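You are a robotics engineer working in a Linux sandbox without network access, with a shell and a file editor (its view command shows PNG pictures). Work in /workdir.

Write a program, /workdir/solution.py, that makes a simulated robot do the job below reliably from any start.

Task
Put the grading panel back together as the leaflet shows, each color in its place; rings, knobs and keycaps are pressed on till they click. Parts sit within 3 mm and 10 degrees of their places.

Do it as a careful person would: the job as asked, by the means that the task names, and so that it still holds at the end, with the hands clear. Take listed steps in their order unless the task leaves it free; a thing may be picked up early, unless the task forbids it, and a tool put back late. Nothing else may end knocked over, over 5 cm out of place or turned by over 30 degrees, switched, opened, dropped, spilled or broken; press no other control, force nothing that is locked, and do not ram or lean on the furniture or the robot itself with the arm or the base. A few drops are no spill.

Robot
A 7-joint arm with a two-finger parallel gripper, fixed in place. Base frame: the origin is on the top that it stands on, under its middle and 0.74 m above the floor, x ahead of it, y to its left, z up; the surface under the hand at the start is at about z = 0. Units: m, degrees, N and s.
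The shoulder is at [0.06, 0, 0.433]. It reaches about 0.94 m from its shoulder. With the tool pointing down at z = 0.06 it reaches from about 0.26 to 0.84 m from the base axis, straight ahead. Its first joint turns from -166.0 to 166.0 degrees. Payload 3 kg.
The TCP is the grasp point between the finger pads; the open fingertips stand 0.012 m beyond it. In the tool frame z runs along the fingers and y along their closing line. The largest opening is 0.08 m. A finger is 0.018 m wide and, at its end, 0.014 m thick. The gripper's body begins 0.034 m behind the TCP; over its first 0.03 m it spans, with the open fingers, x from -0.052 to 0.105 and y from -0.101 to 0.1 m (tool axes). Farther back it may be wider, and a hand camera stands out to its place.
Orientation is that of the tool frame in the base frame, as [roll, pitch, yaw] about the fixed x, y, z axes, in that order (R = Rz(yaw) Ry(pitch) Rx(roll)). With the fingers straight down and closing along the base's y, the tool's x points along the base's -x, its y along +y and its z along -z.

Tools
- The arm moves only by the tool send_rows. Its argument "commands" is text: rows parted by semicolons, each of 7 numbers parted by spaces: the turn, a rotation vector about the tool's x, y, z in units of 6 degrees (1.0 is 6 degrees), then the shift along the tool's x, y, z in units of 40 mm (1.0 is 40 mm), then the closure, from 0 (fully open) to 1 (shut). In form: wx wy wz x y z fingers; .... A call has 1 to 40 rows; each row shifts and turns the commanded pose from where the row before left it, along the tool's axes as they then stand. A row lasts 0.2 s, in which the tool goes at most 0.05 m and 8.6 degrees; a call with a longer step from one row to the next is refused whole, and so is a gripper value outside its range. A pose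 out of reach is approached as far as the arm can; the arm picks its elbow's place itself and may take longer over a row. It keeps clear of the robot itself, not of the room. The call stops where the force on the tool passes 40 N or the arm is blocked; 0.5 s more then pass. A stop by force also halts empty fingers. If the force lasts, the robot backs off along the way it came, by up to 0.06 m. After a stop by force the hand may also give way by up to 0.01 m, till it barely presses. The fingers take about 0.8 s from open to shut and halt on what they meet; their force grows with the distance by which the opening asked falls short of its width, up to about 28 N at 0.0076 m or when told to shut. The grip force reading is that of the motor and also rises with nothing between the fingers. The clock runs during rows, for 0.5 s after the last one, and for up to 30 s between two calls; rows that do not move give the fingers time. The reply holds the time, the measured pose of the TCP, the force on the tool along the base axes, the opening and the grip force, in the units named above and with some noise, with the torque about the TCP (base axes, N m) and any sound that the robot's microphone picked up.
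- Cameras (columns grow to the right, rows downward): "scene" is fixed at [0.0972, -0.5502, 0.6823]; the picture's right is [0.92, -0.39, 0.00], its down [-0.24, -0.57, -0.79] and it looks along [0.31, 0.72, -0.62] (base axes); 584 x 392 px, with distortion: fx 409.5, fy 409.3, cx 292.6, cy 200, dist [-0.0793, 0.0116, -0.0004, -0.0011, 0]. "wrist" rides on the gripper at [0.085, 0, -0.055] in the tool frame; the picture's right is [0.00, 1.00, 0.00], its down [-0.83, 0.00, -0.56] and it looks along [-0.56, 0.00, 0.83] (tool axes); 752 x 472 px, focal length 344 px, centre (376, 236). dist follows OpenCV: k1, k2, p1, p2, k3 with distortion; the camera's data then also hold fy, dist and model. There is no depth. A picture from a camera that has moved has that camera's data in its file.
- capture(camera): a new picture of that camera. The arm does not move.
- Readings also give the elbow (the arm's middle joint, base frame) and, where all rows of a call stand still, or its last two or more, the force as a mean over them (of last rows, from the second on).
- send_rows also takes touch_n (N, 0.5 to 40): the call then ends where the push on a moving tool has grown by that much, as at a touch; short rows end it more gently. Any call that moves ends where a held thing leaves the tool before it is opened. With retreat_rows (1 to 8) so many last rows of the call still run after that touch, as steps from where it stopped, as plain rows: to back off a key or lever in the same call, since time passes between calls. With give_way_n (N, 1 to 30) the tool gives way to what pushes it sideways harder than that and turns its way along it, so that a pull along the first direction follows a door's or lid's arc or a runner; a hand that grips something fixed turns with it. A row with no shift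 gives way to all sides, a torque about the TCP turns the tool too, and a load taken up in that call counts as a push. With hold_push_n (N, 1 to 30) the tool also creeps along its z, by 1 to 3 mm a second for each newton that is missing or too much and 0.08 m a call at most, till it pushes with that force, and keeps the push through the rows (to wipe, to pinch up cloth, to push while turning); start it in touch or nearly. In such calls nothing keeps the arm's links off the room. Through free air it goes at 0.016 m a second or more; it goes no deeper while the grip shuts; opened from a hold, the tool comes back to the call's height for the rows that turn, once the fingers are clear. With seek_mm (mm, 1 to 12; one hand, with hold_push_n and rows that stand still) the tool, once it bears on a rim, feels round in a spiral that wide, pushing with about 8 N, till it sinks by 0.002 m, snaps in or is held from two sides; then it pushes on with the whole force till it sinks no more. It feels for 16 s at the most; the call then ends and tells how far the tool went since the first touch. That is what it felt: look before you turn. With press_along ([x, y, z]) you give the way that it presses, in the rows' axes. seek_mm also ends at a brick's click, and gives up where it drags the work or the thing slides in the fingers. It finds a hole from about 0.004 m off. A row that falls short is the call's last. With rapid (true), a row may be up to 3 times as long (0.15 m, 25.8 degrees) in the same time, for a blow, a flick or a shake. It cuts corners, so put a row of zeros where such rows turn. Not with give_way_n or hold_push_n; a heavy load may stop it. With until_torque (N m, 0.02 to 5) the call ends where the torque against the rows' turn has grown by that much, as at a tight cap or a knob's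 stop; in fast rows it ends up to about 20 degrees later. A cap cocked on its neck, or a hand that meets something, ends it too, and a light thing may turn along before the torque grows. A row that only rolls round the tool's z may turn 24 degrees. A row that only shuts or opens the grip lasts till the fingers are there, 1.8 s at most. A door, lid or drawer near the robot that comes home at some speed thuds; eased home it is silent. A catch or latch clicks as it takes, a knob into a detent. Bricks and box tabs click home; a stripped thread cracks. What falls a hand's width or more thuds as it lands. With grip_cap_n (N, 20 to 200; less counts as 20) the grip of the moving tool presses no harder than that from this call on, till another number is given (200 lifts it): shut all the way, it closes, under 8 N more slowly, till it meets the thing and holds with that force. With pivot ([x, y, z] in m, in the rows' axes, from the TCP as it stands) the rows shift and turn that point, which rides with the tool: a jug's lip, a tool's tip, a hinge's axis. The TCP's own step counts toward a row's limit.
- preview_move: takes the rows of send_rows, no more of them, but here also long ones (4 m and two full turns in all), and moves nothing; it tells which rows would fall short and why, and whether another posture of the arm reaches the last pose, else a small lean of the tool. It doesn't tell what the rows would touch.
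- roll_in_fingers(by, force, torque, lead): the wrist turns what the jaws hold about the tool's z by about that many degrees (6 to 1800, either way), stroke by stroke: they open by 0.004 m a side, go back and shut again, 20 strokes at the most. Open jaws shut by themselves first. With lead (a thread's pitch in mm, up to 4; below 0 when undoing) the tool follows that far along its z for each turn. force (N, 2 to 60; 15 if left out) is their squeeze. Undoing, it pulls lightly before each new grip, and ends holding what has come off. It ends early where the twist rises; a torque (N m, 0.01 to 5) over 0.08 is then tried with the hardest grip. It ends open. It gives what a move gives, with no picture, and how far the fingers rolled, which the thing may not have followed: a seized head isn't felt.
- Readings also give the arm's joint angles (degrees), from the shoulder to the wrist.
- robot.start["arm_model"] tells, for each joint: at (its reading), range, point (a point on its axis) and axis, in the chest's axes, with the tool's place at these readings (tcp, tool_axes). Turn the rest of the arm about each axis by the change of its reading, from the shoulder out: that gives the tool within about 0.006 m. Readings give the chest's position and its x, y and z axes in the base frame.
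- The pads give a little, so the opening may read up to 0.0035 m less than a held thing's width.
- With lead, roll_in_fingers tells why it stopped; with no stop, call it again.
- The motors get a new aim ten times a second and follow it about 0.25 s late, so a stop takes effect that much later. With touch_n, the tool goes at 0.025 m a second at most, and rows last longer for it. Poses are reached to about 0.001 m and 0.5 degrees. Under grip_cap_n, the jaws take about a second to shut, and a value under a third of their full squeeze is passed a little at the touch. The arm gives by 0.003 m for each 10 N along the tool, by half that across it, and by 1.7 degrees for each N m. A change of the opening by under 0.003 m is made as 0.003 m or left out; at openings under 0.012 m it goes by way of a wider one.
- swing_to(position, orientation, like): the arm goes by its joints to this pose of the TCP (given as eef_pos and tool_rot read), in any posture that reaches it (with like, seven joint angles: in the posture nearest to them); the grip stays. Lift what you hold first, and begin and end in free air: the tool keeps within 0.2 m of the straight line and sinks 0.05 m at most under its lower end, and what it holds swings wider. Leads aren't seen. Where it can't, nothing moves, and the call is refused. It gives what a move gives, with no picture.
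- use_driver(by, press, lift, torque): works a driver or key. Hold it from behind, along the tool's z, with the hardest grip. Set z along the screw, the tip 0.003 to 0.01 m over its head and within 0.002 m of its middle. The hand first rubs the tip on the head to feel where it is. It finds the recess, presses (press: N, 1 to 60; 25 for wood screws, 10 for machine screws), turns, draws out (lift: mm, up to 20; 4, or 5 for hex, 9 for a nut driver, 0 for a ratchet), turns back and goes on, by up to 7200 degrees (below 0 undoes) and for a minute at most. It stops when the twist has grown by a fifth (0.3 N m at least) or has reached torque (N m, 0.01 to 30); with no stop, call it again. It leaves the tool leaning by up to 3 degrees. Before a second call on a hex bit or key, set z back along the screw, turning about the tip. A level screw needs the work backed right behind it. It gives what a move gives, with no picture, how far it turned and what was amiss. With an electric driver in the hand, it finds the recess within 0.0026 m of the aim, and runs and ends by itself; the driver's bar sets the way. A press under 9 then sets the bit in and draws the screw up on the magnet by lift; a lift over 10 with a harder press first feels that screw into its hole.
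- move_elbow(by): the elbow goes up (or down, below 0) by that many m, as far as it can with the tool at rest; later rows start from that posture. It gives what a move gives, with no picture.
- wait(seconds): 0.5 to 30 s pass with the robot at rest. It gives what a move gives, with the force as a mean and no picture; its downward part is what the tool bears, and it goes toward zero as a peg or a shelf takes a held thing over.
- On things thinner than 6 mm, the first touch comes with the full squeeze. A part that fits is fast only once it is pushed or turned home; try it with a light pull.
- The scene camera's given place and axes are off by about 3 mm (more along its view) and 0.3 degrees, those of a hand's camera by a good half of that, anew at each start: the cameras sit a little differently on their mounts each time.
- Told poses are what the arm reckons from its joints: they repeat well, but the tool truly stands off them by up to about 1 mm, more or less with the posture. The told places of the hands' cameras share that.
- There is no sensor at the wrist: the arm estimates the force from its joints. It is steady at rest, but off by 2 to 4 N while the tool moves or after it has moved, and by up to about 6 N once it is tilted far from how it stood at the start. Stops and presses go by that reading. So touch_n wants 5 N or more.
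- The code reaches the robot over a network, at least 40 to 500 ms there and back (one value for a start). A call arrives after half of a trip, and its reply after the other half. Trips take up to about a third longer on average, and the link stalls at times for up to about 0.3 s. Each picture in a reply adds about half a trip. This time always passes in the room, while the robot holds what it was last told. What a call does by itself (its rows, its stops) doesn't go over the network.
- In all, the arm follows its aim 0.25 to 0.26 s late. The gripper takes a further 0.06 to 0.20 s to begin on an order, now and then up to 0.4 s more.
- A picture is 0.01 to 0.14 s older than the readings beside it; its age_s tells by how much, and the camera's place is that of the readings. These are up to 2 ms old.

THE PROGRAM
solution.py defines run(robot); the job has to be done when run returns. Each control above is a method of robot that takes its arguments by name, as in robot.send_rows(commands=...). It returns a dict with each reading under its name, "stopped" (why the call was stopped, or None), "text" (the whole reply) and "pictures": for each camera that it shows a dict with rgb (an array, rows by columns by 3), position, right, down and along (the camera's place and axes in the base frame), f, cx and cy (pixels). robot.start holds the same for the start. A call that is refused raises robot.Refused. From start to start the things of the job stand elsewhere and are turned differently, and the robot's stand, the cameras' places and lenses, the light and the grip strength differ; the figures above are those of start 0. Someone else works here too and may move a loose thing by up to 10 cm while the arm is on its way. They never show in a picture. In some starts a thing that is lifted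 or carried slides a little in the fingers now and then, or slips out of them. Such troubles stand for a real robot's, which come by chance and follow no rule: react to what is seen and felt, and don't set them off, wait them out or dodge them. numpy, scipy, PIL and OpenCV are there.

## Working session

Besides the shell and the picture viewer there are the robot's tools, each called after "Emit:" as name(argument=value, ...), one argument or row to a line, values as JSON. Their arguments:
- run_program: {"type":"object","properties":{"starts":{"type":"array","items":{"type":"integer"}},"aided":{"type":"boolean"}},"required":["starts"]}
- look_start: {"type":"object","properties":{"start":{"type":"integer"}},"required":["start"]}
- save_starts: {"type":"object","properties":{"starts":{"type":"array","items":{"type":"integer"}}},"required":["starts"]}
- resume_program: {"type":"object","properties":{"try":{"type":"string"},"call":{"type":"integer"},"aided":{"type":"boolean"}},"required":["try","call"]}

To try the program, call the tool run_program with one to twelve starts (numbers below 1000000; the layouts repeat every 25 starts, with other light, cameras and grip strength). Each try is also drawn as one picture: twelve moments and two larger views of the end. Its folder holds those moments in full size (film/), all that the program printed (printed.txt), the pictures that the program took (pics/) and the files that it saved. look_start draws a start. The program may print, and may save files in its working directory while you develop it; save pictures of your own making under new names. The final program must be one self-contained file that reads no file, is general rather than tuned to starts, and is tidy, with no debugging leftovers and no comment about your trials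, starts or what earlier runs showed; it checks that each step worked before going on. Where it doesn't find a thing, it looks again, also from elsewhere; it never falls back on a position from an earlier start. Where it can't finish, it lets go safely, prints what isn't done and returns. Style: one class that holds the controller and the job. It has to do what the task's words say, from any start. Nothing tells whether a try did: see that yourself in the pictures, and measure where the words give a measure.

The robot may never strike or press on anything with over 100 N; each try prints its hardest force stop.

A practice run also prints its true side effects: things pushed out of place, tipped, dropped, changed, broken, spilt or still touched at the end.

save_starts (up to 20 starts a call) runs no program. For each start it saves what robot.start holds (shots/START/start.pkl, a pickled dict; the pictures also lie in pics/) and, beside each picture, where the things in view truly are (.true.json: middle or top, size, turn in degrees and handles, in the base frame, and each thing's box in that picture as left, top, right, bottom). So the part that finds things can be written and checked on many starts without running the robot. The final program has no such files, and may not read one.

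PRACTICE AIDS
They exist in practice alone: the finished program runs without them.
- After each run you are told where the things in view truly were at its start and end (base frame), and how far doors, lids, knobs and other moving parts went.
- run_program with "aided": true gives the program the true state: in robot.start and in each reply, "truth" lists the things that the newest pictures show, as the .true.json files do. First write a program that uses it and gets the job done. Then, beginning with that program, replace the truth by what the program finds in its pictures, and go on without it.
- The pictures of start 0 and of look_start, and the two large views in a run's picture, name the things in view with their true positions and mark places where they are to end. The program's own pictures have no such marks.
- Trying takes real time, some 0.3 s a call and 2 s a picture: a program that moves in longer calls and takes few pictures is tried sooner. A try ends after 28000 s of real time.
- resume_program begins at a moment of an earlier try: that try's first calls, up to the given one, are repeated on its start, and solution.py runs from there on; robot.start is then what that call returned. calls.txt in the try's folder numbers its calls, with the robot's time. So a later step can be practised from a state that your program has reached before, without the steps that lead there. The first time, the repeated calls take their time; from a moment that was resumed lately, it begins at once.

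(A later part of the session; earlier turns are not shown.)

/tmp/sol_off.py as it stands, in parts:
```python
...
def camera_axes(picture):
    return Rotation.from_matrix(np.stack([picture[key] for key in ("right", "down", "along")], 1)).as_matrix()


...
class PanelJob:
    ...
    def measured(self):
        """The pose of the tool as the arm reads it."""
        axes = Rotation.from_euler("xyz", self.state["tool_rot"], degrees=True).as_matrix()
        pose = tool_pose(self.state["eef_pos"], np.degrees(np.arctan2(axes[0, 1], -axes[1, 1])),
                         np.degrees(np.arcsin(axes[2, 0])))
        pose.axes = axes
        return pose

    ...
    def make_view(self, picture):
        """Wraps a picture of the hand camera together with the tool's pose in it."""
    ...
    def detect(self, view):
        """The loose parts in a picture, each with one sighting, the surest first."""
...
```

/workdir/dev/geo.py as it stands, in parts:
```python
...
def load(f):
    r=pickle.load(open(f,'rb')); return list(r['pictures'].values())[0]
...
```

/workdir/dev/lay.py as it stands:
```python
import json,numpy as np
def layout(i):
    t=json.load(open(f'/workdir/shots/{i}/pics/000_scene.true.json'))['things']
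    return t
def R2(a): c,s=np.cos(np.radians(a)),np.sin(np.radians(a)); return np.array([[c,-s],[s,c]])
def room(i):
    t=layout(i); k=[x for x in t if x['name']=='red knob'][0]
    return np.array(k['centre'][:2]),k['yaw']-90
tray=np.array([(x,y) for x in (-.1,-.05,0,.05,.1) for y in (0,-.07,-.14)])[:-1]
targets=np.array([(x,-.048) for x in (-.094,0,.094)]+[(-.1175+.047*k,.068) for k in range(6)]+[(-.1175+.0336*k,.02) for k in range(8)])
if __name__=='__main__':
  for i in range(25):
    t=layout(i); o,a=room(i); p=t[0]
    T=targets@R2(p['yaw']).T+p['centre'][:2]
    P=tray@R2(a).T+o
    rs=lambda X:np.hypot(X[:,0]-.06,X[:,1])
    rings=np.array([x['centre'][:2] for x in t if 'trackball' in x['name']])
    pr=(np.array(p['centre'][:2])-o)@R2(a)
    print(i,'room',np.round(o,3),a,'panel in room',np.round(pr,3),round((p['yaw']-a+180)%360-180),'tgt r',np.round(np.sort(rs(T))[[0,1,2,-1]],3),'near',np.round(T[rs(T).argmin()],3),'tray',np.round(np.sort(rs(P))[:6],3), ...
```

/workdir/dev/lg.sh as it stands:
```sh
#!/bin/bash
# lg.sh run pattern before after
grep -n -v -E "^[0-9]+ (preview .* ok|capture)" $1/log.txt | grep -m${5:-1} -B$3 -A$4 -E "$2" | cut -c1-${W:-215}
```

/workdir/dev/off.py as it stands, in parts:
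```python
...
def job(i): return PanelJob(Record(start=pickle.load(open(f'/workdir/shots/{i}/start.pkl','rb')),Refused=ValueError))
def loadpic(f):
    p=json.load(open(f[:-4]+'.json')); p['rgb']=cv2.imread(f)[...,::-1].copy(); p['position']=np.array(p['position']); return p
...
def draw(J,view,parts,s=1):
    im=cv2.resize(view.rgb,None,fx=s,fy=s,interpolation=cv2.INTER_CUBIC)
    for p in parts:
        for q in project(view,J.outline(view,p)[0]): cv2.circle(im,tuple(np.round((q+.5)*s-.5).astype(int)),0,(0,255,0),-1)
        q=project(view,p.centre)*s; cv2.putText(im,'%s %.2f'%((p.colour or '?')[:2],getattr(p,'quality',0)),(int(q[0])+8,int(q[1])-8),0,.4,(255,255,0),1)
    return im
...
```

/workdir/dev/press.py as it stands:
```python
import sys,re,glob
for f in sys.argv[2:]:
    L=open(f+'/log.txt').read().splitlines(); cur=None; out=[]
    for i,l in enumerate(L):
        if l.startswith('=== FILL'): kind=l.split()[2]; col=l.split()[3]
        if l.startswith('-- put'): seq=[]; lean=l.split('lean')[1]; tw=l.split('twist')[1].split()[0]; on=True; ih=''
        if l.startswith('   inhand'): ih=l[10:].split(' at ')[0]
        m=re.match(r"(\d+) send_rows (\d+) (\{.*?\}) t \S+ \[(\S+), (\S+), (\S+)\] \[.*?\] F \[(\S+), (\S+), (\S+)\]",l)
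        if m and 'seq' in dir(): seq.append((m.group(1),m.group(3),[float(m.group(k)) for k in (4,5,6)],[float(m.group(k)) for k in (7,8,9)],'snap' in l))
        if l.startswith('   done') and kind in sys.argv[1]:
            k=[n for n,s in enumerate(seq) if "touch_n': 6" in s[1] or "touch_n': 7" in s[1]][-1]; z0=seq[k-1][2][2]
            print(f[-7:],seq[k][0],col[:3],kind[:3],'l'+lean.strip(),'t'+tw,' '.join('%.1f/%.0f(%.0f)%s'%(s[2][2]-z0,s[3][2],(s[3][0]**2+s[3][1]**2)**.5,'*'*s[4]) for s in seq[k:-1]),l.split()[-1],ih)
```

```bash
cd /workdir; python3 dev/press.py keycap,ring runs/012_start{26,28,30,32,35,37,42,43} | sed 's/ rot.*q/ q/; s/start//' | cut -c1-130
```

```text
26 99 sil rin l0 t309 -7.2/0(1) -9.8/20(3)* -9.9/-0(2) True d [-1.68, -0.26, -0.33] q 0.88
26 117 sil rin l0 t288 -7.0/2(1) -8.4/18(4)* -8.5/2(3) True d [-0.38, -0.22, -0.31] q 0.89
26 133 sil rin l0 t185 -7.9/-0(5) -9.6/20(7)* -9.6/0(4) True d [-1.6, -0.23, 0.4] q 0.82
26 408 tea key l0 t235 -5.4/3(2) -10.3/18(6)* -10.4/2(1) True d [0.13, -0.09, 0.17] q 0.81
26 430 tea key l20 t222 -5.2/5(3) -10.0/19(6)* -10.0/2(3) True d [0.35, -0.14, 0.07] q 0.75
26 449 yel key l0 t226 -4.7/3(4) -9.9/20(7)* -9.9/2(1) True d [0.27, -0.08, -0.43] q 0.80
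26 465 yel key l0 t222 -4.0/2(1) -8.7/18(8)* -8.8/3(1) True d [0.02, -0.16, 0.42] q 0.81
26 481 pur key l0 t260 -4.0/3(1) -9.2/14(12)* -9.2/1(1) True d [0.62, -0.11, -0.42] q 0.79
26 515 pur key l0 t253 -4.9/2(2) -9.7/20(11)* -9.8/1(2) True d [0.3, -0.11, -0.09] q 0.80
26 531 ora key l0 t246 -4.8/2(2) -8.6/20(5)* -8.7/2(1) True d [-0.35, 0.03, -0.25] q 0.72
26 547 ora key l0 t240 -5.1/2(1) -10.4/19(8)* -10.4/1(1) True d [-0.6, -0.09, -0.26] q 0.78
28 83 sil rin l0 t174 -7.3/0(0) -8.8/20(7)* -8.9/0(1) True d [-1.25, 1.07, 0.62] q 0.73
28 103 sil rin l0 t177 -6.8/0(2) -7.3/20(5) -8.4/26(9)* -8.5/0(2) True d [-0.63, 0.96, 1.16] q 0.70
28 120 sil rin l0 t182 -6.5/3(1) -6.9/20(7) -7.9/25(8)* -8.0/0(2) True d [-3.1, 0.56, 3.02] q 0.71
28 728 yel key l0 t251 -5.7/2(3) -10.6/22(8)* -10.6/1(1) True d [0.11, -0.0, -0.48] q 0.71
28 747 yel key l12 t238 -5.5/3(1) -10.5/20(10)* -10.5/1(1) True d [-0.18, -0.0, -0.64] q 0.70
28 763 tea key l0 t240 -3.9/3(0) -4.4/-1(2) -4.7/5(2) -4.7/1(1) False d [-0.83, -0.04, -0.01] q 0.70
28 783 tea key l0 t239 -10.2/1(1)* -9.0/1(1) True d [2.04, 0.01, -0.01] q 0.72
28 955 ora key l0 t230 -6.7/2(3) -11.7/21(10)* -11.7/1(2) True d [-0.08, 0.05, -0.4] q 0.70
28 973 ora key l0 t226 -5.2/2(1) -10.3/21(10)* -10.3/1(1) True d [-0.35, 0.06, -0.05] q 0.69
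28 990 pur key l0 t223 -4.8/2(2) -9.9/20(12)* -9.9/1(2) True d [-0.64, 0.05, 0.04] q 0.70
30 111 sil rin l12 t174 -8.4/4(1) -8.7/20(5) -11.5/25(6)* -11.6/1(1) True d [0.21, 0.8, -0.75] q 0.70
30 130 sil rin l12 t184 -7.6/2(1) -9.1/21(5)* -9.1/-0(1) True d [0.32, 0.83, -0.17] q 0.72
30 925 tea key l0 t204 -10.1/-1(1)* -9.2/-0(2) True d [-0.09, -0.06, 0.01] q 0.73
30 940 tea key l0 t203 -6.3/2(4) -10.9/20(10)* -10.9/1(1) True d [-0.66, -0.07, -0.02] q 0.71
30 959 yel key l0 t201 -6.4/1(3) -10.1/21(10)* -10.2/2(2) True d [0.55, 0.01, -0.41] q 0.70
30 1008 pur key l0 t214 -9.3/2(1) -9.6/20(1) -9.6/26(0) -9.3/1(2) False d [0.63, 0.01, -0.5] q 0.68
30 1028 pur key l0 t213 0.0/12(3) -0.1/19(3) -0.2/28(3) 0.0/0(2) False d [0.87, 0.01, -0.78] q 0.68
30 1067 pur key l-20 t217 -11.2/-2(1)* -9.9/-0(1) True d [-1.04, 0.02, -0.66] q 0.77
30 1082 ora key l0 t208 -10.0/-1(1)* -9.0/2(2) True d [0.9, 0.0, -0.29] q 0.66
32 109 sil rin l12 t179 -8.6/-1(1) -9.7/20(4)* -9.8/-0(0) True d [0.35, -0.57, 0.11] q 0.70
32 131 sil rin l20 t176 -6.9/-1(2) -10.8/20(3)* -10.9/-1(1) True d [-0.01, -0.82, 1.17] q 0.64
32 168 sil rin l12 t183 -6.9/-1(1) -9.3/18(7)* -9.3/-1(1) True d [-0.64, -0.59, 0.9] q 0.62
32 430 yel key l0 t115 -3.4/1(0) -9.2/18(6)* -9.3/0(1) True d [1.04, -0.03, -0.18] q 0.71
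32 449 yel key l28 t129 -9.7/-2(0)* -8.6/-2(1) True d [1.69, -0.02, 0.27] q 0.71
32 475 tea key l0 t123 -5.2/1(1) -10.2/22(5)* -10.3/0(1) True d [1.07, -0.01, -0.5] q 0.76
32 495 tea key l0 t126 -9.8/-10(3)* -10.4/-0(1) True d [1.53, -0.04, -0.24] q 0.77
32 513 ora key l0 t130 -5.7/-0(2) -9.9/18(5)* -9.9/1(1) True d [1.22, -0.01, -0.3] q 0.74
32 532 ora key l0 t133 -5.4/1(2) -9.9/20(5)* -10.0/-0(0) True d [1.06, -0.04, -0.2] q 0.71
32 551 pur key l0 t135 -8.9/0(1) -10.4/21(9)* -10.5/0(0) True d [1.48, -0.02, -0.44] q 0.70
32 570 pur key l0 t138 -4.4/1(1) -5.0/20(1) -4.9/27(1) -4.4/-0(0) False d [-1.08, -0.02, 0.34] q 0.70
35 87 sil rin l0 t177 -6.8/0(3) -7.8/20(8)* -7.9/1(2) True d [-0.03, -0.47, -0.22] q 0.84
35 105 sil rin l0 t184 -6.8/1(1) -8.3/18(6)* -8.3/1(2) True d [-0.31, -0.37, 0.26] q 0.81
35 123 sil rin l12 t178 -6.6/-0(4) -8.3/20(14)* -8.3/0(2) True d [-1.36, -0.45, 0.17] q 0.80
35 639 tea key l0 t219 -10.7/-0(0)* -9.9/-0(2) True d [-0.31, -0.0, -0.65] q 0.73
35 656 tea key l0 t217 -9.6/-1(3)* -8.6/-0(2) True d [-0.16, 0.02, 0.17] q 0.74
35 671 yel key l0 t214 -6.5/-1(1) -10.2/19(9)* -10.2/1(2) True d [-0.17, 0.04, -0.09] q 0.72
35 705 pur key l0 t232 -4.6/3(1) -9.5/19(5) -9.6/28(7) -9.3/2(1) False d [-0.61, -0.01, -0.28] q 0.73
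35 738 pur key l0 t232 0.2/12(2) 0.0/22(3) -0.1/27(3) 0.3/0(0) False d [-0.51, 0.0, -1.43] q 0.72
35 763 pur key l0 t228 -10.7/-2(2)* -9.8/-2(0) True d [-1.06, -0.03, -1.65] q 0.70
35 781 ora key l0 t225 -9.7/0(1)* -8.4/2(0) True d [0.38, 0.01, -0.8] q 0.75
35 798 ora key l0 t221 -10.0/-7(1)* -10.8/0(1) True d [-0.41, -0.04, -0.76] q 0.72
37 100 sil rin l0 t177 -4.9/-2(5) -7.7/17(9)* -7.7/-1(2) True d [-0.1, 0.87, -0.53] q 0.62
37 117 sil rin l0 t175 -7.4/-2(1) -8.7/19(7)* -8.7/-1(1) True d [-0.38, 0.97, 0.32] q 0.73
37 139 sil rin l0 t183 -4.3/-0(2) -8.6/19(8)* -8.7/-1(1) True d [-0.33, 0.75, 0.72] q 0.70
37 785 tea key l0 t155 -6.0/1(1) -10.3/21(10)* -10.4/0(1) True d [-1.41, 0.04, -0.32] q 0.74
37 803 tea key l0 t157 -5.3/1(2) -10.1/20(5)* -10.1/-0(2) True d [0.23, 0.01, 0.08] q 0.72
37 856 pur key l0 t138 -6.4/-1(1) -11.4/23(2) -11.4/26(2) -11.1/-1(2) False d [-0.11, -0.01, -1.72] q 0.68
37 899 pur key l0 t144 -6.5/1(1) -11.1/20(4)* -11.2/0(1) True d [0.47, -0.03, -1.7] q 0.69
37 915 ora key l0 t148 -6.2/1(2) -10.5/19(4)* -10.6/-0(2) True d [-0.31, 0.0, -0.61] q 0.66
42 118 sil rin l12 t186 -5.9/-1(3) -9.6/19(3)* -9.6/-0(0) True d [0.61, -0.28, -0.09] q 0.67
42 143 sil rin l0 t180 -6.9/0(1) -8.1/20(9)* -8.2/-1(1) True d [0.57, -0.32, -0.14] q 0.85
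42 884 yel key l0 t126 -7.6/-4(1)* -6.4/-2(1) True d [0.47, -0.19, 1.18] q 0.84
42 919 yel key l0 t129 -8.4/-5(2)* -7.3/-2(1) True d [0.68, -0.11, 0.63] q 0.78
42 934 tea key l0 t133 -9.0/-3(2)* -8.1/-0(1) True d [0.72, -0.18, -0.22] q 0.78
42 950 tea key l0 t136 -4.8/-0(2) -9.3/20(7)* -9.4/-1(2) True d [1.59, -0.23, 0.91] q 0.86
42 966 ora key l0 t139 -8.9/-0(1) -10.5/20(7)* -10.7/-1(1) True d [-0.07, -0.2, -0.06] q 0.83
42 982 ora key l0 t141 -4.9/-2(1) -10.2/22(6)* -10.3/-2(1) True d [2.0, -0.19, 0.37] q 0.88
42 998 pur key l0 t144 -9.6/-1(1) -10.7/20(10)* -10.7/-2(0) True d [-0.32, -0.17, 0.13] q 0.80
43 93 sil rin l0 t177 -5.7/-0(2) -6.7/10(5) -6.8/14(6) -6.4/-1(1) False d [0.52, 0.52, 0.1] q 0.85
43 127 sil rin l0 t174 -6.7/-0(3) -8.2/24(7)* -8.2/-1(2) True d [0.74, 0.45, -0.43] q 0.88
43 147 sil rin l0 t178 -4.4/-1(4) -9.3/18(8)* -9.4/-0(3) True d [-0.42, 0.28, 0.32] q 0.79
43 663 tea key l0 t232 -3.9/1(0) -4.9/1(1) -4.7/1(2) -5.5/-1(1) False d [-0.51, 0.05, 0.14] q 0.74
43 682 tea key l-12 t238 -4.9/2(1) -9.3/19(2)* -9.3/1(2) True d [1.1, 0.21, 0.55] q 0.76
43 855 yel key l0 t224 -4.7/1(0) -9.1/21(7)* -9.2/1(0) True d [0.04, 0.05, 0.12] q 0.71
43 873 yel key l20 t215 -6.5/0(1) -10.8/1(1)* -10.8/1(1) True d [0.07, -0.01, -0.67] q 0.71
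43 893 pur key l0 t255 -5.4/2(1) -9.7/20(4)* -9.7/1(2) True d [0.01, -0.01, 0.08] q 0.69
43 989 ora key l0 t242 -5.1/0(2) -9.7/20(9)* -9.8/1(2) True d [0.16, 0.06, -0.19] q 0.74
43 1005 ora key l0 t237 -5.1/2(1) -10.5/19(11)* -10.5/-0(0) True d [-0.71, 0.15, -0.1] q 0.76
```

```bash
cd /workdir; dev/lg.sh runs/012_start35 "passed its limit" 5 3 3 ; echo; dev/lg.sh runs/012_start37 "passed its limit" 5 2 1; grep -h TRUTH runs/012_start*/log.txt | wc -l
```

```text
858:607 swing_to 1 {'position': [0.15, -0.34, 0.33], 'orientation': [-180.0, -38.48, 105.0], 'like': [-75.0, 0.0, 0.0, 140.0, 0.0, 60.0, 0.0]} t 683.7 [150.3, -338.8, 330.1] [-180.0, -38.4, 105.2] F [0.1, 1.8, -2.0]
860:   note 19 sure 8 missing [('red', 'knob'), ('blue', 'knob'), ('white', 'knob')]
861:609 swing_to 1 {'position': [0.31, -0.25, 0.33], 'orientation': [180.0, -38.48, 135.0], 'like': [-45.0, 0.0, 0.0, 140.0, 0.0, 60.0, 0.0]} t 685.7 [307.6, -247.3, 329.8] [-179.8, -38.3, 134.9] F [-2.9, 0.3, -2.6]
863:   note 18 sure 9 missing [('red', 'knob'), ('blue', 'knob')]
866:-- pick knob white [202.2, -595.0, 13.0] pose [202.2, -595.0, 21.0] yaw 105 twist 182 lean 0
867:613 send_rows 19 {} t 690.7 [201.8, -602.5, 244.7] [-179.0, 1.2, 104.5] F [0.0, 0.0, 0.7] op 0.0325 0.3 J [-75, 25, -1, 113, 0, 40, 0] stopped in row 16: the force on the tool passed its limit at 58 N (the readi
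868:!! recover RuntimeError: stopped in row 16: the force on the tool passed its limit at 58 N (the readings are from after the stop); the commanded pose is now the measured one
871:-- pick knob white [202.2, -595.0, 13.0] pose [202.2, -595.0, 21.0] yaw 105 twist 182 lean 0
872:616 send_rows 9 {} t 693.4 [203.9, -598.5, 227.1] [-179.3, 1.2, 104.6] F [-0.4, 1.1, 1.1] op 0.0324 0.0 J [-74, 26, -1, 113, 0, 37, -1] stopped in row 7: the force on the tool passed its limit at 43 N (the readi
873:!! recover RuntimeError: stopped in row 7: the force on the tool passed its limit at 43 N (the readings are from after the stop); the commanded pose is now the measured one
876:-- pick knob white [202.2, -595.0, 13.0] pose [202.2, -595.0, 21.0] yaw 105 twist 182 lean 0
877:619 send_rows 9 {} t 696.0 [202.9, -599.2, 219.7] [-179.9, 1.5, 104.7] F [-0.6, 2.5, 3.1] op 0.0324 0.1 J [-74, 27, -1, 114, 1, 36, -2] stopped in row 7: the force on the tool passed its limit at 45 N (the readi

922:-- put pose [224.7, -5.5, 45.2] yaw 360 twist 362 lean 0
923:599 send_rows 38 {} t 1058.7 [225.2, -4.9, 100.3] [-180.0, 0.1, -0.2] F [-0.6, 0.8, -0.3] op 0.0171 36.8 J [-55, 23, 25, 168, -134, 13, -76]  
925:   panel True [356.09, -10.49, -0.46, 148.17]
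926:   inhand d [-0.11, 0.07, -0.83] rot [-0.0, -1.0, -0.0] q 0.50 at [226.1, -2.5, 92.1] [('white knob', [0.224, -0.005, 0.093], -95.0, 0)]
927:601 send_rows 2 {} t 1060.6 [223.6, -6.7, 58.9] [-180.0, 0.1, -0.3] F [-2.0, 1.6, 0.4] op 0.0171 37.7 J [-56, 35, 23, 164, -141, 22, -73]  
928:602 send_rows 7 {'touch_n': 6} t 1062.2 [223.6, -7.2, 53.5] [-180.0, 0.1, -0.3] F [-0.6, -0.1, 1.0] op 0.0171 36.7 J [-56, 37, 23, 163, -141, 22, -73] stopped in row 4: the force on the tool passed its limit at 
929:603 send_rows 10 {'hold_push_n': 20, 'press_along': [0.0, 0.0, 1.0]} t 1065.0 [223.8, -8.0, 45.3] [179.9, 0.0, -0.3] F [0.3, -4.7, 19.3] op 0.0171 36.8 J [-56, 39, 22, 162, -142, 23, -72]  {'heard': 'snap', 'sto
930:604 send_rows 1 {} t 1067.4 [223.6, -7.1, 45.0] [180.0, 0.0, -0.2] F [-0.6, 0.5, -0.2] op 0.024 0.1 J [-56, 39, 22, 162, -142, 23, -72]  {'stops so far': '1, the hardest at 40 N'}
16
```

```bash
cd /workdir; grep TRUTH runs/012_start*/log.txt | cut -c10-; grep -E "^(93|94|95) " runs/012_start43/log.txt | cut -c1-330;  grep -E "^(763|764|765) " runs/012_start28/log.txt | cut -c1-330; grep -E "^(570|571|572) " runs/012_start32/log.txt | cut -c1-330; grep -h -o "'heard': '[^']*'" runs/012_start*/log.txt | sort | uniq -c
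```

```text
start26/log.txt:   TRUTH new black trackball [0.238, 0.255, 0.029] 88.0 27
start26/log.txt:   TRUTH new grey trackball [0.238, 0.163, 0.029] -160.0 24
start26/log.txt:   TRUTH new green knob [0.332, -0.178, 0.014] 102.0 0
start26/log.txt:   TRUTH new green knob [0.349, -0.16, 0.014] 102.0 0
start28/log.txt:   TRUTH new black trackball [0.39, -0.15, 0.029] 0.0 18
start28/log.txt:   TRUTH new white trackball [0.516, -0.017, 0.029] 27.0 10
start30/log.txt:   TRUTH new yellow keycap [0.346, 0.107, 0.012] -70.0 0
start32/log.txt:   TRUTH new black trackball [0.41, 0.1, 0.029] 31.0 22
start32/log.txt:   TRUTH new white trackball [0.547, -0.024, 0.029] 17.0 19
start32/log.txt:   TRUTH new black trackball [0.407, 0.097, 0.029] 30.0 24
start35/log.txt:   TRUTH new blue knob [0.427, -0.347, 0.043] 47.0 33
start37/log.txt:   TRUTH new black trackball [0.459, -0.019, 0.029] 39.0 20
start37/log.txt:   TRUTH new grey trackball [0.381, 0.029, 0.029] 54.0 13
start42/log.txt:   TRUTH new yellow keycap [0.277, 0.186, 0.012] -49.0 0
start43/log.txt:   TRUTH new black trackball [0.383, 0.099, 0.029] 45.0 25
start43/log.txt:   TRUTH new teal keycap [0.4, 0.011, 0.036] -35.0 90
93 send_rows 5 {'touch_n': 6} t 134.1 [268.8, -46.8, 46.6] [179.9, -0.5, 165.0] F [-2.2, -0.6, -0.5] op 0.0555 43.5 J [-13, 40, 0, 172, 0, -32, 1]  {'out of reach, approached as far as the arm can': 'row 4 (row 4: joint 4, 6 at its end (1 is at the shoulder); short by 0.004 m and 0.0 degrees)', 'stops so far': '1, the hardest at
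94 send_rows 10 {'hold_push_n': 20, 'press_along': [-0.01, -0.0, 1.0]} t 134.8 [268.6, -46.8, 45.6] [180.0, -0.3, 165.0] F [-5.3, 0.1, 9.7] op 0.0555 43.9 J [-13, 40, 0, 172, 1, -32, 1]  {'out of reach, approached as far as the arm can': 'row 1 (row 1: joint 4, 6 at its end (1 is at the shoulder); short by 0.0 m and 0.0 degrees)
95 send_rows 10 {'hold_push_n': 27, 'press_along': [-0.01, -0.0, 1.0]} t 135.6 [268.7, -46.9, 45.5] [180.0, -0.3, 165.0] F [-5.6, -0.2, 13.5] op 0.0555 43.7 J [-15, 40, 2, 172, 3, -33, 0]  {'out of reach, approached as far as the arm can': 'row 1 (row 1: joint 4, 6 at its end (1 is at the shoulder); short by 0.0 m and 0.0 degree
763 send_rows 5 {'touch_n': 6} t 1087.6 [370.9, -71.7, 48.8] [179.9, 0.1, -133.4] F [0.4, 0.1, 3.3] op 0.0184 33.4 J [-7, 34, -10, 159, -25, -14, -38] stopped in row 4: the force on the tool changed by as much as was asked; the commanded pose now lies on the ro {'stopped in row 4': "the force on the tool changed by as much as wa
764 send_rows 10 {'hold_push_n': 20, 'press_along': [0.0, -0.0, 1.0]} t 1089.3 [371.3, -71.8, 48.3] [-179.9, 0.1, -133.5] F [1.3, -1.1, -0.8] op 0.0184 32.6 J [-7, 35, -10, 158, -25, -14, -38] stopped in row 6: the force on the tool passed its limit at 40 N (the readings are from after the stop); the c {'stops so far': '1, the h
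765 send_rows 10 {'hold_push_n': 27, 'press_along': [0.0, 0.0, 1.0]} t 1090.9 [372.2, -71.8, 48.0] [-179.8, 0.2, -133.5] F [-1.7, -0.6, 4.8] op 0.0182 33.0 J [-7, 35, -10, 158, -25, -15, -38] stopped in row 4: the force on the tool passed its limit at 40 N (the readings are from after the stop); the c {'stops so far': '2, the ha
570 send_rows 5 {'touch_n': 6} t 815.0 [606.2, 7.9, 49.0] [179.9, 0.0, 138.8] F [-0.2, 0.5, 1.0] op 0.0184 32.8 J [-13, 44, 10, 120, -25, 17, 60] stopped in row 3: the force on the tool changed by as much as was asked; the commanded pose now lies on the ro {'stops so far': '1, the hardest at 40 N', 'stopped in row 3': "the force
571 send_rows 10 {'hold_push_n': 20, 'press_along': [0.0, -0.0, 1.0]} t 817.6 [609.1, 8.0, 48.4] [179.6, 0.2, 138.8] F [-0.5, -0.5, 19.5] op 0.0184 32.7 J [-12, 45, 10, 119, -25, 17, 60]  {'stops so far': '1, the hardest at 40 N'}
572 send_rows 10 {'hold_push_n': 27, 'press_along': [0.0, -0.01, 1.0]} t 820.2 [610.8, 8.2, 48.5] [179.5, 0.3, 138.8] F [0.0, -1.0, 27.3] op 0.0184 32.7 J [-12, 45, 10, 119, -25, 16, 60]  {'stops so far': '1, the hardest at 40 N'}
     91 'heard': 'snap'
```

```bash
cd /workdir; cat > dev/inhand.py <<'E'
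import sys,re,numpy as np
for f in sys.argv[1:]:
    out=[]
    for l in open(f+'/log.txt'):
        if l.startswith('   inhand') and '[(' in l:
            at=np.array(eval(re.search(r' at (\[.*?\])',l).group(1))); T=eval(l[l.index('[('):])[0]
            d=np.array(T[1])*1e3-at
            out.append('%s%s(%.0f,%.0f,%.0f|%d)'%(T[0][0],T[0].split()[-1][:2],*d,T[3]))
    print(f[-7:],' '.join(out))
E
python3 dev/inhand.py runs/012_start*; grep -c "slipped" runs/012_start*/log.txt
```

```text
start26 btr(-0,1,0|1) gtr(-2,1,1|0) wtr(-2,1,4|3) tri(-3,1,-1|0) tri(-3,1,-1|1) tri(-0,2,-1|0) bkn(0,0,-1|0) gkn(-1,1,-0|0) rkn(-0,1,-2|0) wkn(-1,0,-0|0) wkn(-0,0,-0|0) wkn(-2,-0,1|0) tke(-1,1,0|0) yke(-1,0,1|0) yke(-0,1,-0|0)
start28 btr(1,1,1|4) gtr(-0,0,1|3) wtr(-0,0,1|4) tri(2,-1,-0|0) tri(0,-0,-1|0) tri(0,0,-1|0) rkn(2,0,-0|0) gkn(3,-0,-0|0) bkn(2,0,-0|0) wkn(1,0,1|0) wkn(0,0,0|0) yke(-0,0,0|1) yke(-0,0,1|0) tke(-2,-2,1|0)
start30 btr(-2,-1,1|0) gtr(-3,-0,1|1) wtr(-2,-1,1|2) tri(-1,1,1|1) tri(-2,1,-0|1) bkn(-1,1,0|0) gkn(-0,1,-0|1) rkn(-1,1,0|0) wkn(-2,1,-0|1) wkn(-2,-0,2|0) wkn(-1,0,0|1) tke(-2,0,2|0) yke(-2,-1,1|0) yke(-2,-0,1|0)
start32 btr(0,-0,2|2) gtr(1,-0,1|0) wtr(2,0,0|0) tri(1,0,-0|0) tri(-2,1,1|0) tri(-1,0,-0|0) rkn(3,1,-0|0) gkn(2,1,-1|0) bkn(0,-0,-1|0) wkn(1,0,0|0) wkn(-0,0,1|0) wkn(-0,1,1|0) yke(0,1,-0|0) yke(-1,2,1|0) tke(-0,1,1|1)
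start35 btr(-1,0,2|0) gtr(-1,-1,2|1) wtr(-1,-1,1|1) tri(-0,-1,-1|0) tri(-1,-1,0|0) tri(0,-1,-0|0) bkn(0,-2,-0|0) gkn(-2,-0,-0|0) rkn(0,-1,-1|1) wkn(-1,-1,1|0) wkn(-1,-1,1|0) wkn(-0,-1,0|1) tke(-0,-0,1|0) yke(0,-0,1|0) yke(0,-0,1|0)
start37 btr(-1,0,2|4) gtr(-0,-0,2|4) wtr(-1,-0,2|3) tri(1,-0,-1|0) tri(0,-0,-1|0) tri(-0,0,-1|0) bkn(2,-1,-0|0) gkn(2,-1,0|1) rkn(2,-1,0|0) wkn(-2,-2,1|0) wkn(0,0,1|0) tke(-1,0,1|0) yke(2,-1,2|0)
start42 btr(2,-0,1|0) gtr(1,-1,0|0) wtr(1,-1,1|2) tri(1,-2,1|1) tri(2,1,-1|0) rkn(2,1,-0|0) gkn(2,2,-2|0) bkn(2,2,-1|0) wkn(2,0,1|1) wkn(0,-2,0|0) yke(1,0,-1|1) yke(1,-0,-1|0) tke(-0,-0,-0|0)
start43 btr(0,-0,2|3) gtr(1,-0,1|3) wtr(1,0,1|3) tri(2,-0,-1|0) tri(2,0,-1|0) tri(1,-0,-1|0) tri(1,0,-1|0) bkn(2,-0,-0|0) gkn(2,1,-0|0) rkn(2,0,-0|0) wkn(2,-0,0|0) wkn(-2,0,0|1) tke(-1,-2,1|1) yke(0,-0,0|1) yke(1,0,2|0)
runs/012_start26/log.txt:0
runs/012_start28/log.txt:0
runs/012_start30/log.txt:0
runs/012_start32/log.txt:0
runs/012_start35/log.txt:0
runs/012_start37/log.txt:0
runs/012_start42/log.txt:0
runs/012_start43/log.txt:0
```

```bash
cd /workdir; dev/lg.sh runs/012_start26 "met something" 6 2 1 | cut -c1-250; dev/lg.sh runs/012_start28 "met something" 6 2 1| cut -c1-250; dev/lg.sh runs/012_start32 "no longer where" 4 0 1;  dev/lg.sh runs/012_start42 "no longer where" 4 0 1; ls runs/012_start42/pics | head -5; ls runs/012_start42/pics | wc -l; du -sh runs
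```

```text
335:   done True
336:=== FILL knob white (0.06885000000000001, 0.06705) [354.2, 93.2, 37.8]
339:-- pick knob white [238.5, -151.8, 13.0] pose [238.5, -151.8, 21.0] yaw 195 twist 235 lean 0
340:224 send_rows 13 {} t 313.9 [238.4, -152.3, 80.8] [-180.0, 0.3, -165.0] F [0.4, 1.4, -0.6] op 0.0318 0.0 J [-18, 31, -28, 172, -35, -26, -25]  
342:   note 17 sure 10 missing []
343:226 send_rows 3 {'touch_n': 10} t 316.1 [238.7, -151.3, 49.9] [-180.0, 0.2, -165.0] F [-1.7, 0.2, 0.6] op 0.0318 0.0 J [-22, 40, -21, 169, -27, -31, -29]  {'out of reach, approached as far as the arm can': "row 
344:!! recover RuntimeError: the hand met something on its way to the part
345:227 send_rows 1 {} t 317.0 [238.7, -151.3, 49.9] [-180.0, 0.2, -165.0] F [-1.7, 0.2, 0.6] op 0.0378 0.0 J [-22, 40, -21, 169, -27, -31, -29]  
346:228 send_rows 3 {} t 319.2 [238.0, -151.5, 104.8] [-180.0, 0.3, -165.0] F [-0.7, 2.3, 0.9] op 0.0378 0.1 J [-71, 26, 40, 173, 49, -22, -95]  
898:592 send_rows 3 {} t 874.2 [386.4, 13.5, 100.1] [179.8, 0.1, -179.8] F [0.6, -1.0, 1.0] op 0.024 0.1 J [14, 23, 2, 157, 66, 0, -50]  
899:   done False
902:-- pick knob white [154.5, -198.5, 13.0] pose [154.5, -198.5, 21.0] yaw 270 twist 335 lean 0
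903:595 send_rows 16 {} t 879.3 [154.1, -198.4, 80.5] [179.9, -0.1, -90.2] F [-0.1, -1.8, 1.6] op 0.032 0.0 J [-93, 36, 34, 173, 41, -31, -190]  
905:   note 22 sure 10 missing [('red', 'knob'), ('green', 'knob'), ('blue', 'knob'), ('white', 'knob'), ('white', 'knob')]
906:597 send_rows 3 {'touch_n': 10} t 882.0 [155.1, -197.4, 38.5] [179.8, 0.0, -90.2] F [-0.2, -1.5, 1.5] op 0.032 0.0 J [-64, 42, 0, 171, 0, -33, -154]  {'out of reach, approached as far as the arm can': 'row 2 (ro
907:!! recover RuntimeError: the hand met something on its way to the part
908:598 send_rows 1 {} t 883.1 [155.1, -197.5, 38.5] [179.7, 0.4, -90.2] F [-0.3, -1.1, 0.2] op 0.038 0.0 J [-64, 41, 0, 171, 0, -32, -154]  
909:599 send_rows 3 {} t 884.9 [154.3, -197.9, 93.5] [179.8, 0.3, -90.1] F [2.0, -0.8, 1.1] op 0.038 0.0 J [-100, 34, 43, 173, 51, -30, -199]  
139:-- pick ring silver [650.6, 491.4, 11.0] pose [650.1, 491.9, 22.6] yaw 315 twist 272 lean 12
140:90 send_rows 24 {} t 139.7 [641.3, 501.0, 81.7] [-179.9, -12.3, -45.1] F [-0.2, 0.4, 0.3] op 0.0725 0.1 J [23, 78, 37, 54, -57, 62, -69]  
142:   TRUTH new white trackball [0.547, -0.024, 0.029] 17.0 19
143:   note 22 sure 16 missing [('silver', 'ring'), ('silver', 'ring'), ('silver', 'ring')]
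144:!! recover RuntimeError: the part is no longer where it was seen
163:=== FILL ring silver (-0.092, -0.047) [187.8, 329.7, 33.6]
166:-- pick ring silver [80.4, 687.3, 11.0] pose [80.4, 687.3, 21.0] yaw 270 twist 182 lean 0
167:102 send_rows 14 {} t 145.6 [82.5, 688.0, 80.3] [180.0, -0.1, -90.3] F [-0.1, -0.5, -0.1] op 0.0725 0.0 J [54, 66, 41, 85, -53, 49, 25]  {'stops so far': '1, the hardest at 40 N'}
169:   note 21 sure 15 missing [('silver', 'ring'), ('silver', 'ring'), ('silver', 'ring')]
170:!! recover RuntimeError: the part is no longer where it was seen
000_scene.json
000_scene.png
000_wrist.json
000_wrist.png
003_wrist.json
794
1.6G	runs
```

```bash
cd /workdir; cat > dev/rp.py <<'E'
import sys; sys.path.insert(0,'/workdir/dev')
from off import *
def states(run): return pickle.load(open(f'/workdir/runs/{run}/states.pkl','rb'))
def picfile(run,call): return '/workdir/runs/%s/pics/%03d_wrist.png'%(run,call)
_S={}
def restore(run,call):
    S=_S.setdefault(run,None) or states(run); _S[run]=S
    s=[x for x in S if x['call']==call][0]
    st=dict(S[0]['state']); J=job(0)
    p0=loadpic(picfile(run,0)); 
    J.state=s['state']; J.aim=J.measured(); J.panel=s['panel']; J.mount_error=s['err']
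    pic=loadpic(picfile(run,call))
    A=camera_axes(p0); R0=np.diag([-1.,1,-1])
    J.mount_axes=J.aim.axes.T@camera_axes(pic); J.mount_place=J.aim.axes.T@(pic['position']-J.aim.position)
    J.held=s['held'] and Record(**s['held'])
    for seat,d in zip(J.seats,s['done']): seat.done=d
    J.parts=[Record(**p) for p in s['parts']]
    return J,J.make_view(pic),s
E
python3 - <<'E'
import sys; sys.path.insert(0,'/workdir/dev')
from rp import *
S=states('012_start42'); print([s['call'] for s in S][:30])
import os; print(sorted(os.listdir('/workdir/runs/012_start42/pics'))[:40:2])
E
```

```text
[3, 5, 7, 9, 12, 15, 18, 21, 24, 26, 28, 30, 32, 34, 36, 38, 40, 42, 44, 46, 48, 52, 54, 59, 69, 71, 76, 85, 87, 93]
['000_scene.json', '000_wrist.json', '003_wrist.json', '006_wrist.json', '008_wrist.json', '011_wrist.json', '015_wrist.json', '018_wrist.json', '022_wrist.json', '025_wrist.json', '029_wrist.json', '032_wrist.json', '034_wrist.json', '036_wrist.json', '039_wrist.json', '041_wrist.json', '044_wrist.json', '046_wrist.json', '049_wrist.json', '051_wrist.json']
```

```bash
cd /workdir; python3 - <<'E'
s=open('dev/rp.py').read()
s=s.replace("def picfile(run,call): return '/workdir/runs/%s/pics/%03d_wrist.png'%(run,call)","""def picfile(run,call):
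    F=sorted(glob.glob('/workdir/runs/%s/pics/*_wrist.png'%run),key=lambda f:int(os.path.basename(f).split('_')[0]))
    if call==0: return F[0]
    S=_S.setdefault(run,None) or states(run); _S[run]=S
    return F[1+[x['call'] for x in S].index(call)]""")
s+='''
def sheet(items,out='/workdir/dev/a.jpg',cols=2,s=.85):
    ims=[]
    for im,label in items:
        im=cv2.resize(np.ascontiguousarray(im[...,::-1]),None,fx=s,fy=s,interpolation=cv2.INTER_AREA if s<1 else cv2.INTER_CUBIC); cv2.putText(im,str(label),(3,14),0,.45,(0,255,255),1); ims.append(im)
    ims+=[0*ims[0]]*(-len(ims)%cols)
    cv2.imwrite(out,np.vstack([np.hstack(ims[i:i+cols]) for i in range(0,len(ims),cols)]))
'''
open('dev/rp.py','w').write(s)
E
grep -n -m3 -B3 "not between" runs/012_start42/log.txt | cut -c1-150 | head -12;  grep -n -m1 -B4 "not between" runs/012_start32/log.txt | cut -c1-150; grep -n -m1 -B4 "not between" runs/012_start28/log.txt | cut -c1-150; sed -n 50,75p runs/012_start42/log.txt | grep -v note | cut -c1-120
```

```text
1218-   note 26 sure 10 missing [('red', 'knob'), ('green', 'knob'), ('blue', 'knob')]
1219-797 send_rows 3 {'touch_n': 10} t 1276.7 [178.5, 114.9, 23.5] [179.8, -28.1, 179.8] F [0.5, 0.3, -1.2] op 0.0318 0.0 J [6, 41, 12, 167, -10, -1, 
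1220-798 capture
1221:!! recover RuntimeError: the part is not between the fingers
--
1237-   note 27 sure 10 missing [('red', 'knob'), ('green', 'knob'), ('blue', 'knob')]
1238-811 send_rows 3 {'touch_n': 10} t 1297.5 [179.0, 114.7, 23.3] [179.7, -27.8, 179.9] F [0.8, 0.6, -0.7] op 0.0318 0.0 J [13, 41, 22, 163, 49, 1, -
1239-812 capture
1240:!! recover RuntimeError: the part is not between the fingers
--
1256-   note 27 sure 10 missing [('red', 'knob'), ('green', 'knob'), ('blue', 'knob')]
1257-825 send_rows 3 {'touch_n': 10} t 1318.4 [178.2, 114.3, 24.6] [-179.9, -28.4, 180.0] F [-0.3, -0.8, -1.5] op 0.0318 0.1 J [15, 40, 20, 163, 48, 2
675-455 capture
676-   note 17 sure 6 missing [('green', 'knob')]
677-456 send_rows 3 {'touch_n': 10} t 662.5 [400.9, -165.1, 20.0] [-180.0, -0.2, 129.6] F [0.7, 0.1, 0.6] op 0.0331 0.0 J [-3, 42, -8, 137, 86, 5, -45
678-457 capture
679:!! recover RuntimeError: the part is not between the fingers
1004-654 capture
1005-   note 21 sure 9 missing [('red', 'knob'), ('green', 'knob'), ('blue', 'knob'), ('white', 'knob'), ('white', 'knob')]
1006-655 send_rows 3 {'touch_n': 10} t 939.3 [117.5, -165.2, 24.7] [-179.8, -27.8, 105.0] F [-0.5, -1.9, 3.3] op 0.0324 0.1 J [-23, 43, -23, 157, 75, 
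1007-656 capture
1008:!! recover RuntimeError: the part is not between the fingers
24 capture
25 swing_to 1 {'position': [0.34, 0.34, 0.33], 'orientation': [-180.0, -7.18, -130.0], 'like': [50.0, 0.0, 0.0, 140.0, 0
26 capture
27 swing_to 1 {'position': [0.15, 0.34, 0.33], 'orientation': [180.0, -38.48, -105.0], 'like': [75.0, 0.0, 0.0, 140.0, 0
28 capture
29 swing_to 1 {'position': [0.31, 0.25, 0.33], 'orientation': [-180.0, -38.48, -135.0], 'like': [45.0, 0.0, 0.0, 140.0, 
30 capture
31 swing_to 1 {'position': [0.46, 0.19, 0.33], 'orientation': [-180.0, -7.18, -155.0], 'like': [25.0, 0.0, 0.0, 140.0, 0
32 capture
33 swing_to 1 {'position': [0.4, 0.09, 0.33], 'orientation': [-180.0, -38.48, -165.0], 'like': [15.0, 0.0, 0.0, 140.0, 0
34 capture
35 swing_to 1 {'position': [0.4, -0.09, 0.33], 'orientation': [-180.0, -38.48, 165.0], 'like': [-15.0, 0.0, 0.0, 140.0, 
36 capture
37 swing_to 1 {'position': [0.5, 0.0, 0.33], 'orientation': [180.0, -7.18, 180.0], 'like': [0.0, 0.0, 0.0, 140.0, 0.0, 6
38 capture
39 swing_to 1 {'position': [0.31, -0.25, 0.33], 'orientation': [180.0, -38.48, 135.0], 'like': [-45.0, 0.0, 0.0, 140.0, 
40 capture
```

```bash
cd /workdir; python3 - <<'E'
import sys; sys.path.insert(0,'/workdir/dev')
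from rp import *
items=[]
for run,call in (('012_start42',798),('012_start32',457),('012_start42',26),('012_start42',103),('012_start28',656),('012_start32',455)):
    J,v,s=restore(run,call); im=draw(J,v,J.detect(v)); items.append((im,f'{run} {call}'))
sheet(items)
E
```

```text
(no output)
```

View /workdir/dev/a.jpg

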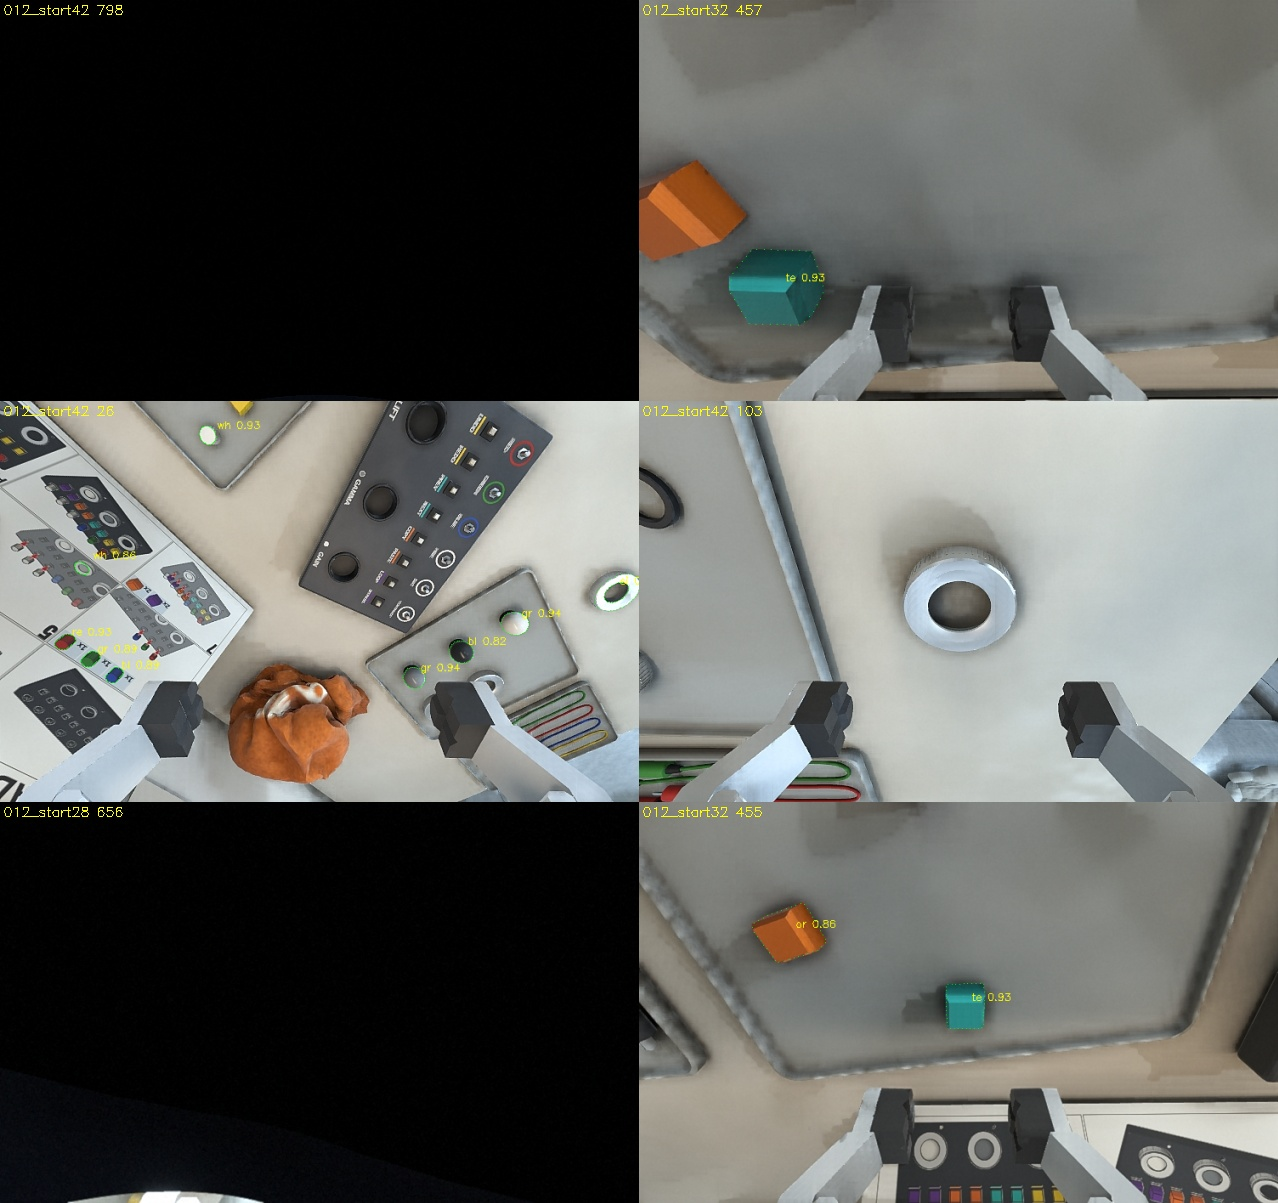

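```bash
cd /workdir; sed -n '138,143p' runs/012_start28/calls.txt | cut -c1-200; cat > solution.py <<'E'
import numpy as np
from scipy.spatial.transform import Rotation
def run(robot):
    log=open('log.txt','w'); S=[robot.start]
    R=Rotation.from_euler('xyz',robot.start['tool_rot'],degrees=True).as_matrix()
    def send(rows,tag,**k):
        r=robot.send_rows(commands='; '.join('0 0 0 %.5f %.5f %.5f 1'%tuple(np.array(x)/.04) for x in rows),**k); S.append(r)
        extra={a:b for a,b in r.items() if a not in('stopped','text','t','eef_pos','tool_rot','wrist_force','wrist_torque','opening','grip_force','joint angles','elbow',"joints allow a turn about the tool's z of",'chest position','chest axes','truth','pictures','mean force') and not a.startswith('stopped in')}
        print(tag,'t',r['t'],np.round(R.T@(np.array(r['eef_pos'])-p0)*1e3,1),r['wrist_force'],(r['stopped'] or '')[:150],extra,file=log); log.flush(); return r
    p0=np.array(robot.start['eef_pos'])
    def goto(q):
        for k in range(3):
            d=np.array(q)-R.T@(np.array(S[-1]['eef_pos'])-p0)
            if k and np.linalg.norm(d[:2])<.0003: break
            send([d,(0,0,0)],'  goto')
    for off in ((0,0),(.002,0),(-.002,0),(0,.002),(-.003,-.002)):
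        print('== offset',off,file=log)
        goto((*off,0))
        send([(0,0,.0015)]*9,'touch',touch_n=5)
        send([(0,0,0)]*5,'seek',hold_push_n=9,seek_mm=4)
        send([(0,0,0)]*2,'rest')
        z=(R.T@(np.array(S[-1]['eef_pos'])-p0))[2]
        send([(0,0,-(z+.003)/2)]*2+[(0,0,0)],'up')
        r=robot.capture(camera='wrist'); T=r['truth']; T=T.get('things',T) if isinstance(T,dict) else T
        print([(t['name'],t['centre'],t['yaw'],t['tilt']) for t in T if t['name'] in('grading panel','red knob')],file=log)
E
```

```text
138 193.0 s send_rows
139 194.1 s send_rows
140 195.1 s send_rows
141 196.3 s send_rows
142 198.9 s send_rows
143 201.5 s send_rows
```

Emit:
resume_program(
  try="012_start28",
  call=140,
  aided=true,
)

```text
start 28: the program ran to its end; ended at 257 s after 37 calls; force stops 0; side effects: gp knob0 is still touched; picture: runs/013_start28/film.png
truly, at the start (base frame, m): grading panel middle [0.42, -0.052, 0.019], turned 47.0 degrees; black trackball middle [0.555, 0.138, 0.022], turned 45.0 degrees; grey trackball middle [0.615, 0.078, 0.022], turned 45.0 degrees; white trackball middle [0.495, 0.198, 0.022], turned 45.0 degrees; trackball ring middle [0.602, 0.293, 0.011], turned -124.0 degrees; trackball ring middle [0.626, 0.208, 0.011], turned 45.0 degrees; trackball ring middle [0.686, 0.148, 0.011], turned 45.0 degrees; red knob middle [0.24, -0.182, 0.014], turned 47.0 degrees; green knob middle [0.145, -0.285, 0.014], turned 47.0 degrees; blue knob middle [0.229, -0.267, 0.014], turned 47.0 degrees; white knob middle [0.119, -0.166, 0.014], turned 47.0 degrees; white knob middle [0.155, -0.2, 0.014], turned 47.0 degrees; white knob middle [0.313, -0.25, 0.014], turned 47.0 degrees; yellow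 keycap middle [0.071, -0.217, 0.012], turned -142.0 degrees; yellow keycap middle [0.276, -0.216, 0.012], turned -133.0 degrees; teal keycap middle [0.203, -0.148, 0.012], turned -124.0 degrees
truly, at the end (base frame, m): grading panel middle [0.426, -0.053, 0.027], turned 48.0 degrees; black trackball middle [0.399, -0.152, 0.038], turned -6.0 degrees; trackball ring middle [0.46, -0.084, 0.039], turned -169.0 degrees; trackball ring middle [0.399, -0.152, 0.042], turned 32.0 degrees; red knob middle [0.299, -0.093, 0.053], turned 99.0 degrees; green knob middle [0.145, -0.285, 0.014], turned 47.0 degrees; blue knob middle [0.229, -0.267, 0.014], turned 47.0 degrees; white knob middle [0.119, -0.166, 0.014], turned 47.0 degrees; white knob middle [0.155, -0.2, 0.014], turned 47.0 degrees; white knob middle [0.313, -0.25, 0.014], turned 47.0 degrees; yellow keycap middle [0.071, -0.217, 0.012], turned -142.0 degrees; yellow keycap middle [0.276, -0.216, 0.012], turned -133.0 degrees; teal keycap middle [0.203, -0.148, 0.012], turned -124.0 degrees; teal keycap middle [0.266, -0.301, 0.012], turned -142.0 degrees; orange keycap middle [0.108, -0.251, 0.012], turned -133.0 degrees; orange keycap middle [0.181, -0.319, 0.012], turned -124.0 degrees
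```

```bash
cd /workdir; cut -c1-420 runs/013_start28/log.txt | head -24
```

```text
== offset (0, 0)
  goto t 196.1 [ 0.1 -0.   0. ] [0.7, -0.6, 0.7]  {}
touch t 197.5 [-0.5 -0.2  2.4] [0.3, -1.9, 0.9] stopped in row 4: the force on the tool changed by as much as was asked; the commanded pose now lies on the row's line, as far along as the tool got {}
seek t 202.3 [ 2.5 -1.2 12.4] [0.0, -1.1, -0.6] stopped in row 5: it sank and bears again, or is held from two sides; the commanded pose is now the measured one {'the tool went since the first touch': [-0.0029, -0.0005, -0.0099], 'heard': 'snap'}
rest t 203.3 [ 2.5 -1.2 12.4] [-0.4, -0.7, 0.5]  {}
up t 204.5 [ 1.5 -0.8  1.3] [6.9, 1.4, -13.8]  {}
[('grading panel', [0.42, -0.052, 0.025], 46.0, 3), ('red knob', [0.292, -0.088, 0.049], 93.0, 2)]
== offset (0.002, 0)
  goto t 205.7 [ 1.9 -0.4  0.3] [5.7, 1.1, -12.8]  {}
  goto t 206.7 [ 2.   0.2 -0.5] [6.2, 1.4, -12.2]  {}
touch t 208.5 [ 3.3 -0.4  8.2] [-1.7, -1.6, -11.7] stopped in row 6: the force on the tool changed by as much as was asked; the commanded pose now lies on the row's line, as far along as the tool got {}
seek t 214.1 [ 4.  -0.9 12.7] [-2.5, -0.1, 0.5] stopped in row 5: it sank and bears again, or is held from two sides; the commanded pose is now the measured one {'the tool went since the first touch': [0.0, -0.0004, -0.0001]}
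rest t 215.1 [ 4.  -0.9 12.8] [-1.4, -0.8, 0.7]  {}
up t 216.3 [ 2.3 -0.2  1.1] [5.4, 0.5, -13.0]  {}
[('grading panel', [0.419, -0.051, 0.025], 46.0, 3), ('red knob', [0.291, -0.087, 0.049], 97.0, 2)]
== offset (-0.002, 0)
  goto t 217.5 [ 1.2 -1.5 -0.1] [-3.3, -1.5, -10.9]  {}
  goto t 218.5 [ 0.4 -1.5 -0.4] [-9.4, -2.4, -9.5]  {}
  goto t 219.5 [-1.9  0.9 -0.1] [-8.4, -3.4, -9.6]  {}
touch t 221.6 [-2.6  0.9 10.8] [-0.9, -2.3, -10.4] stopped in row 8: the force on the tool changed by as much as was asked; the commanded pose now lies on the row's line, as far along as the tool got {}
seek t 227.8 [-2.7  0.5 12.8] [-2.1, -1.3, -0.2] stopped in row 5: it sank and bears again, or is held from two sides; the commanded pose is now the measured one {'the tool went since the first touch': [-0.0001, -0.0003, 0.0]}
rest t 228.8 [-2.7  0.5 12.8] [-0.8, -1.6, 0.1]  {}
up t 230.0 [-3.3  1.2  0.9] [5.0, -0.2, -12.3]  {}
[('grading panel', [0.425, -0.05, 0.025], 46.0, 3), ('red knob', [0.297, -0.087, 0.049], 98.0, 3)]
```

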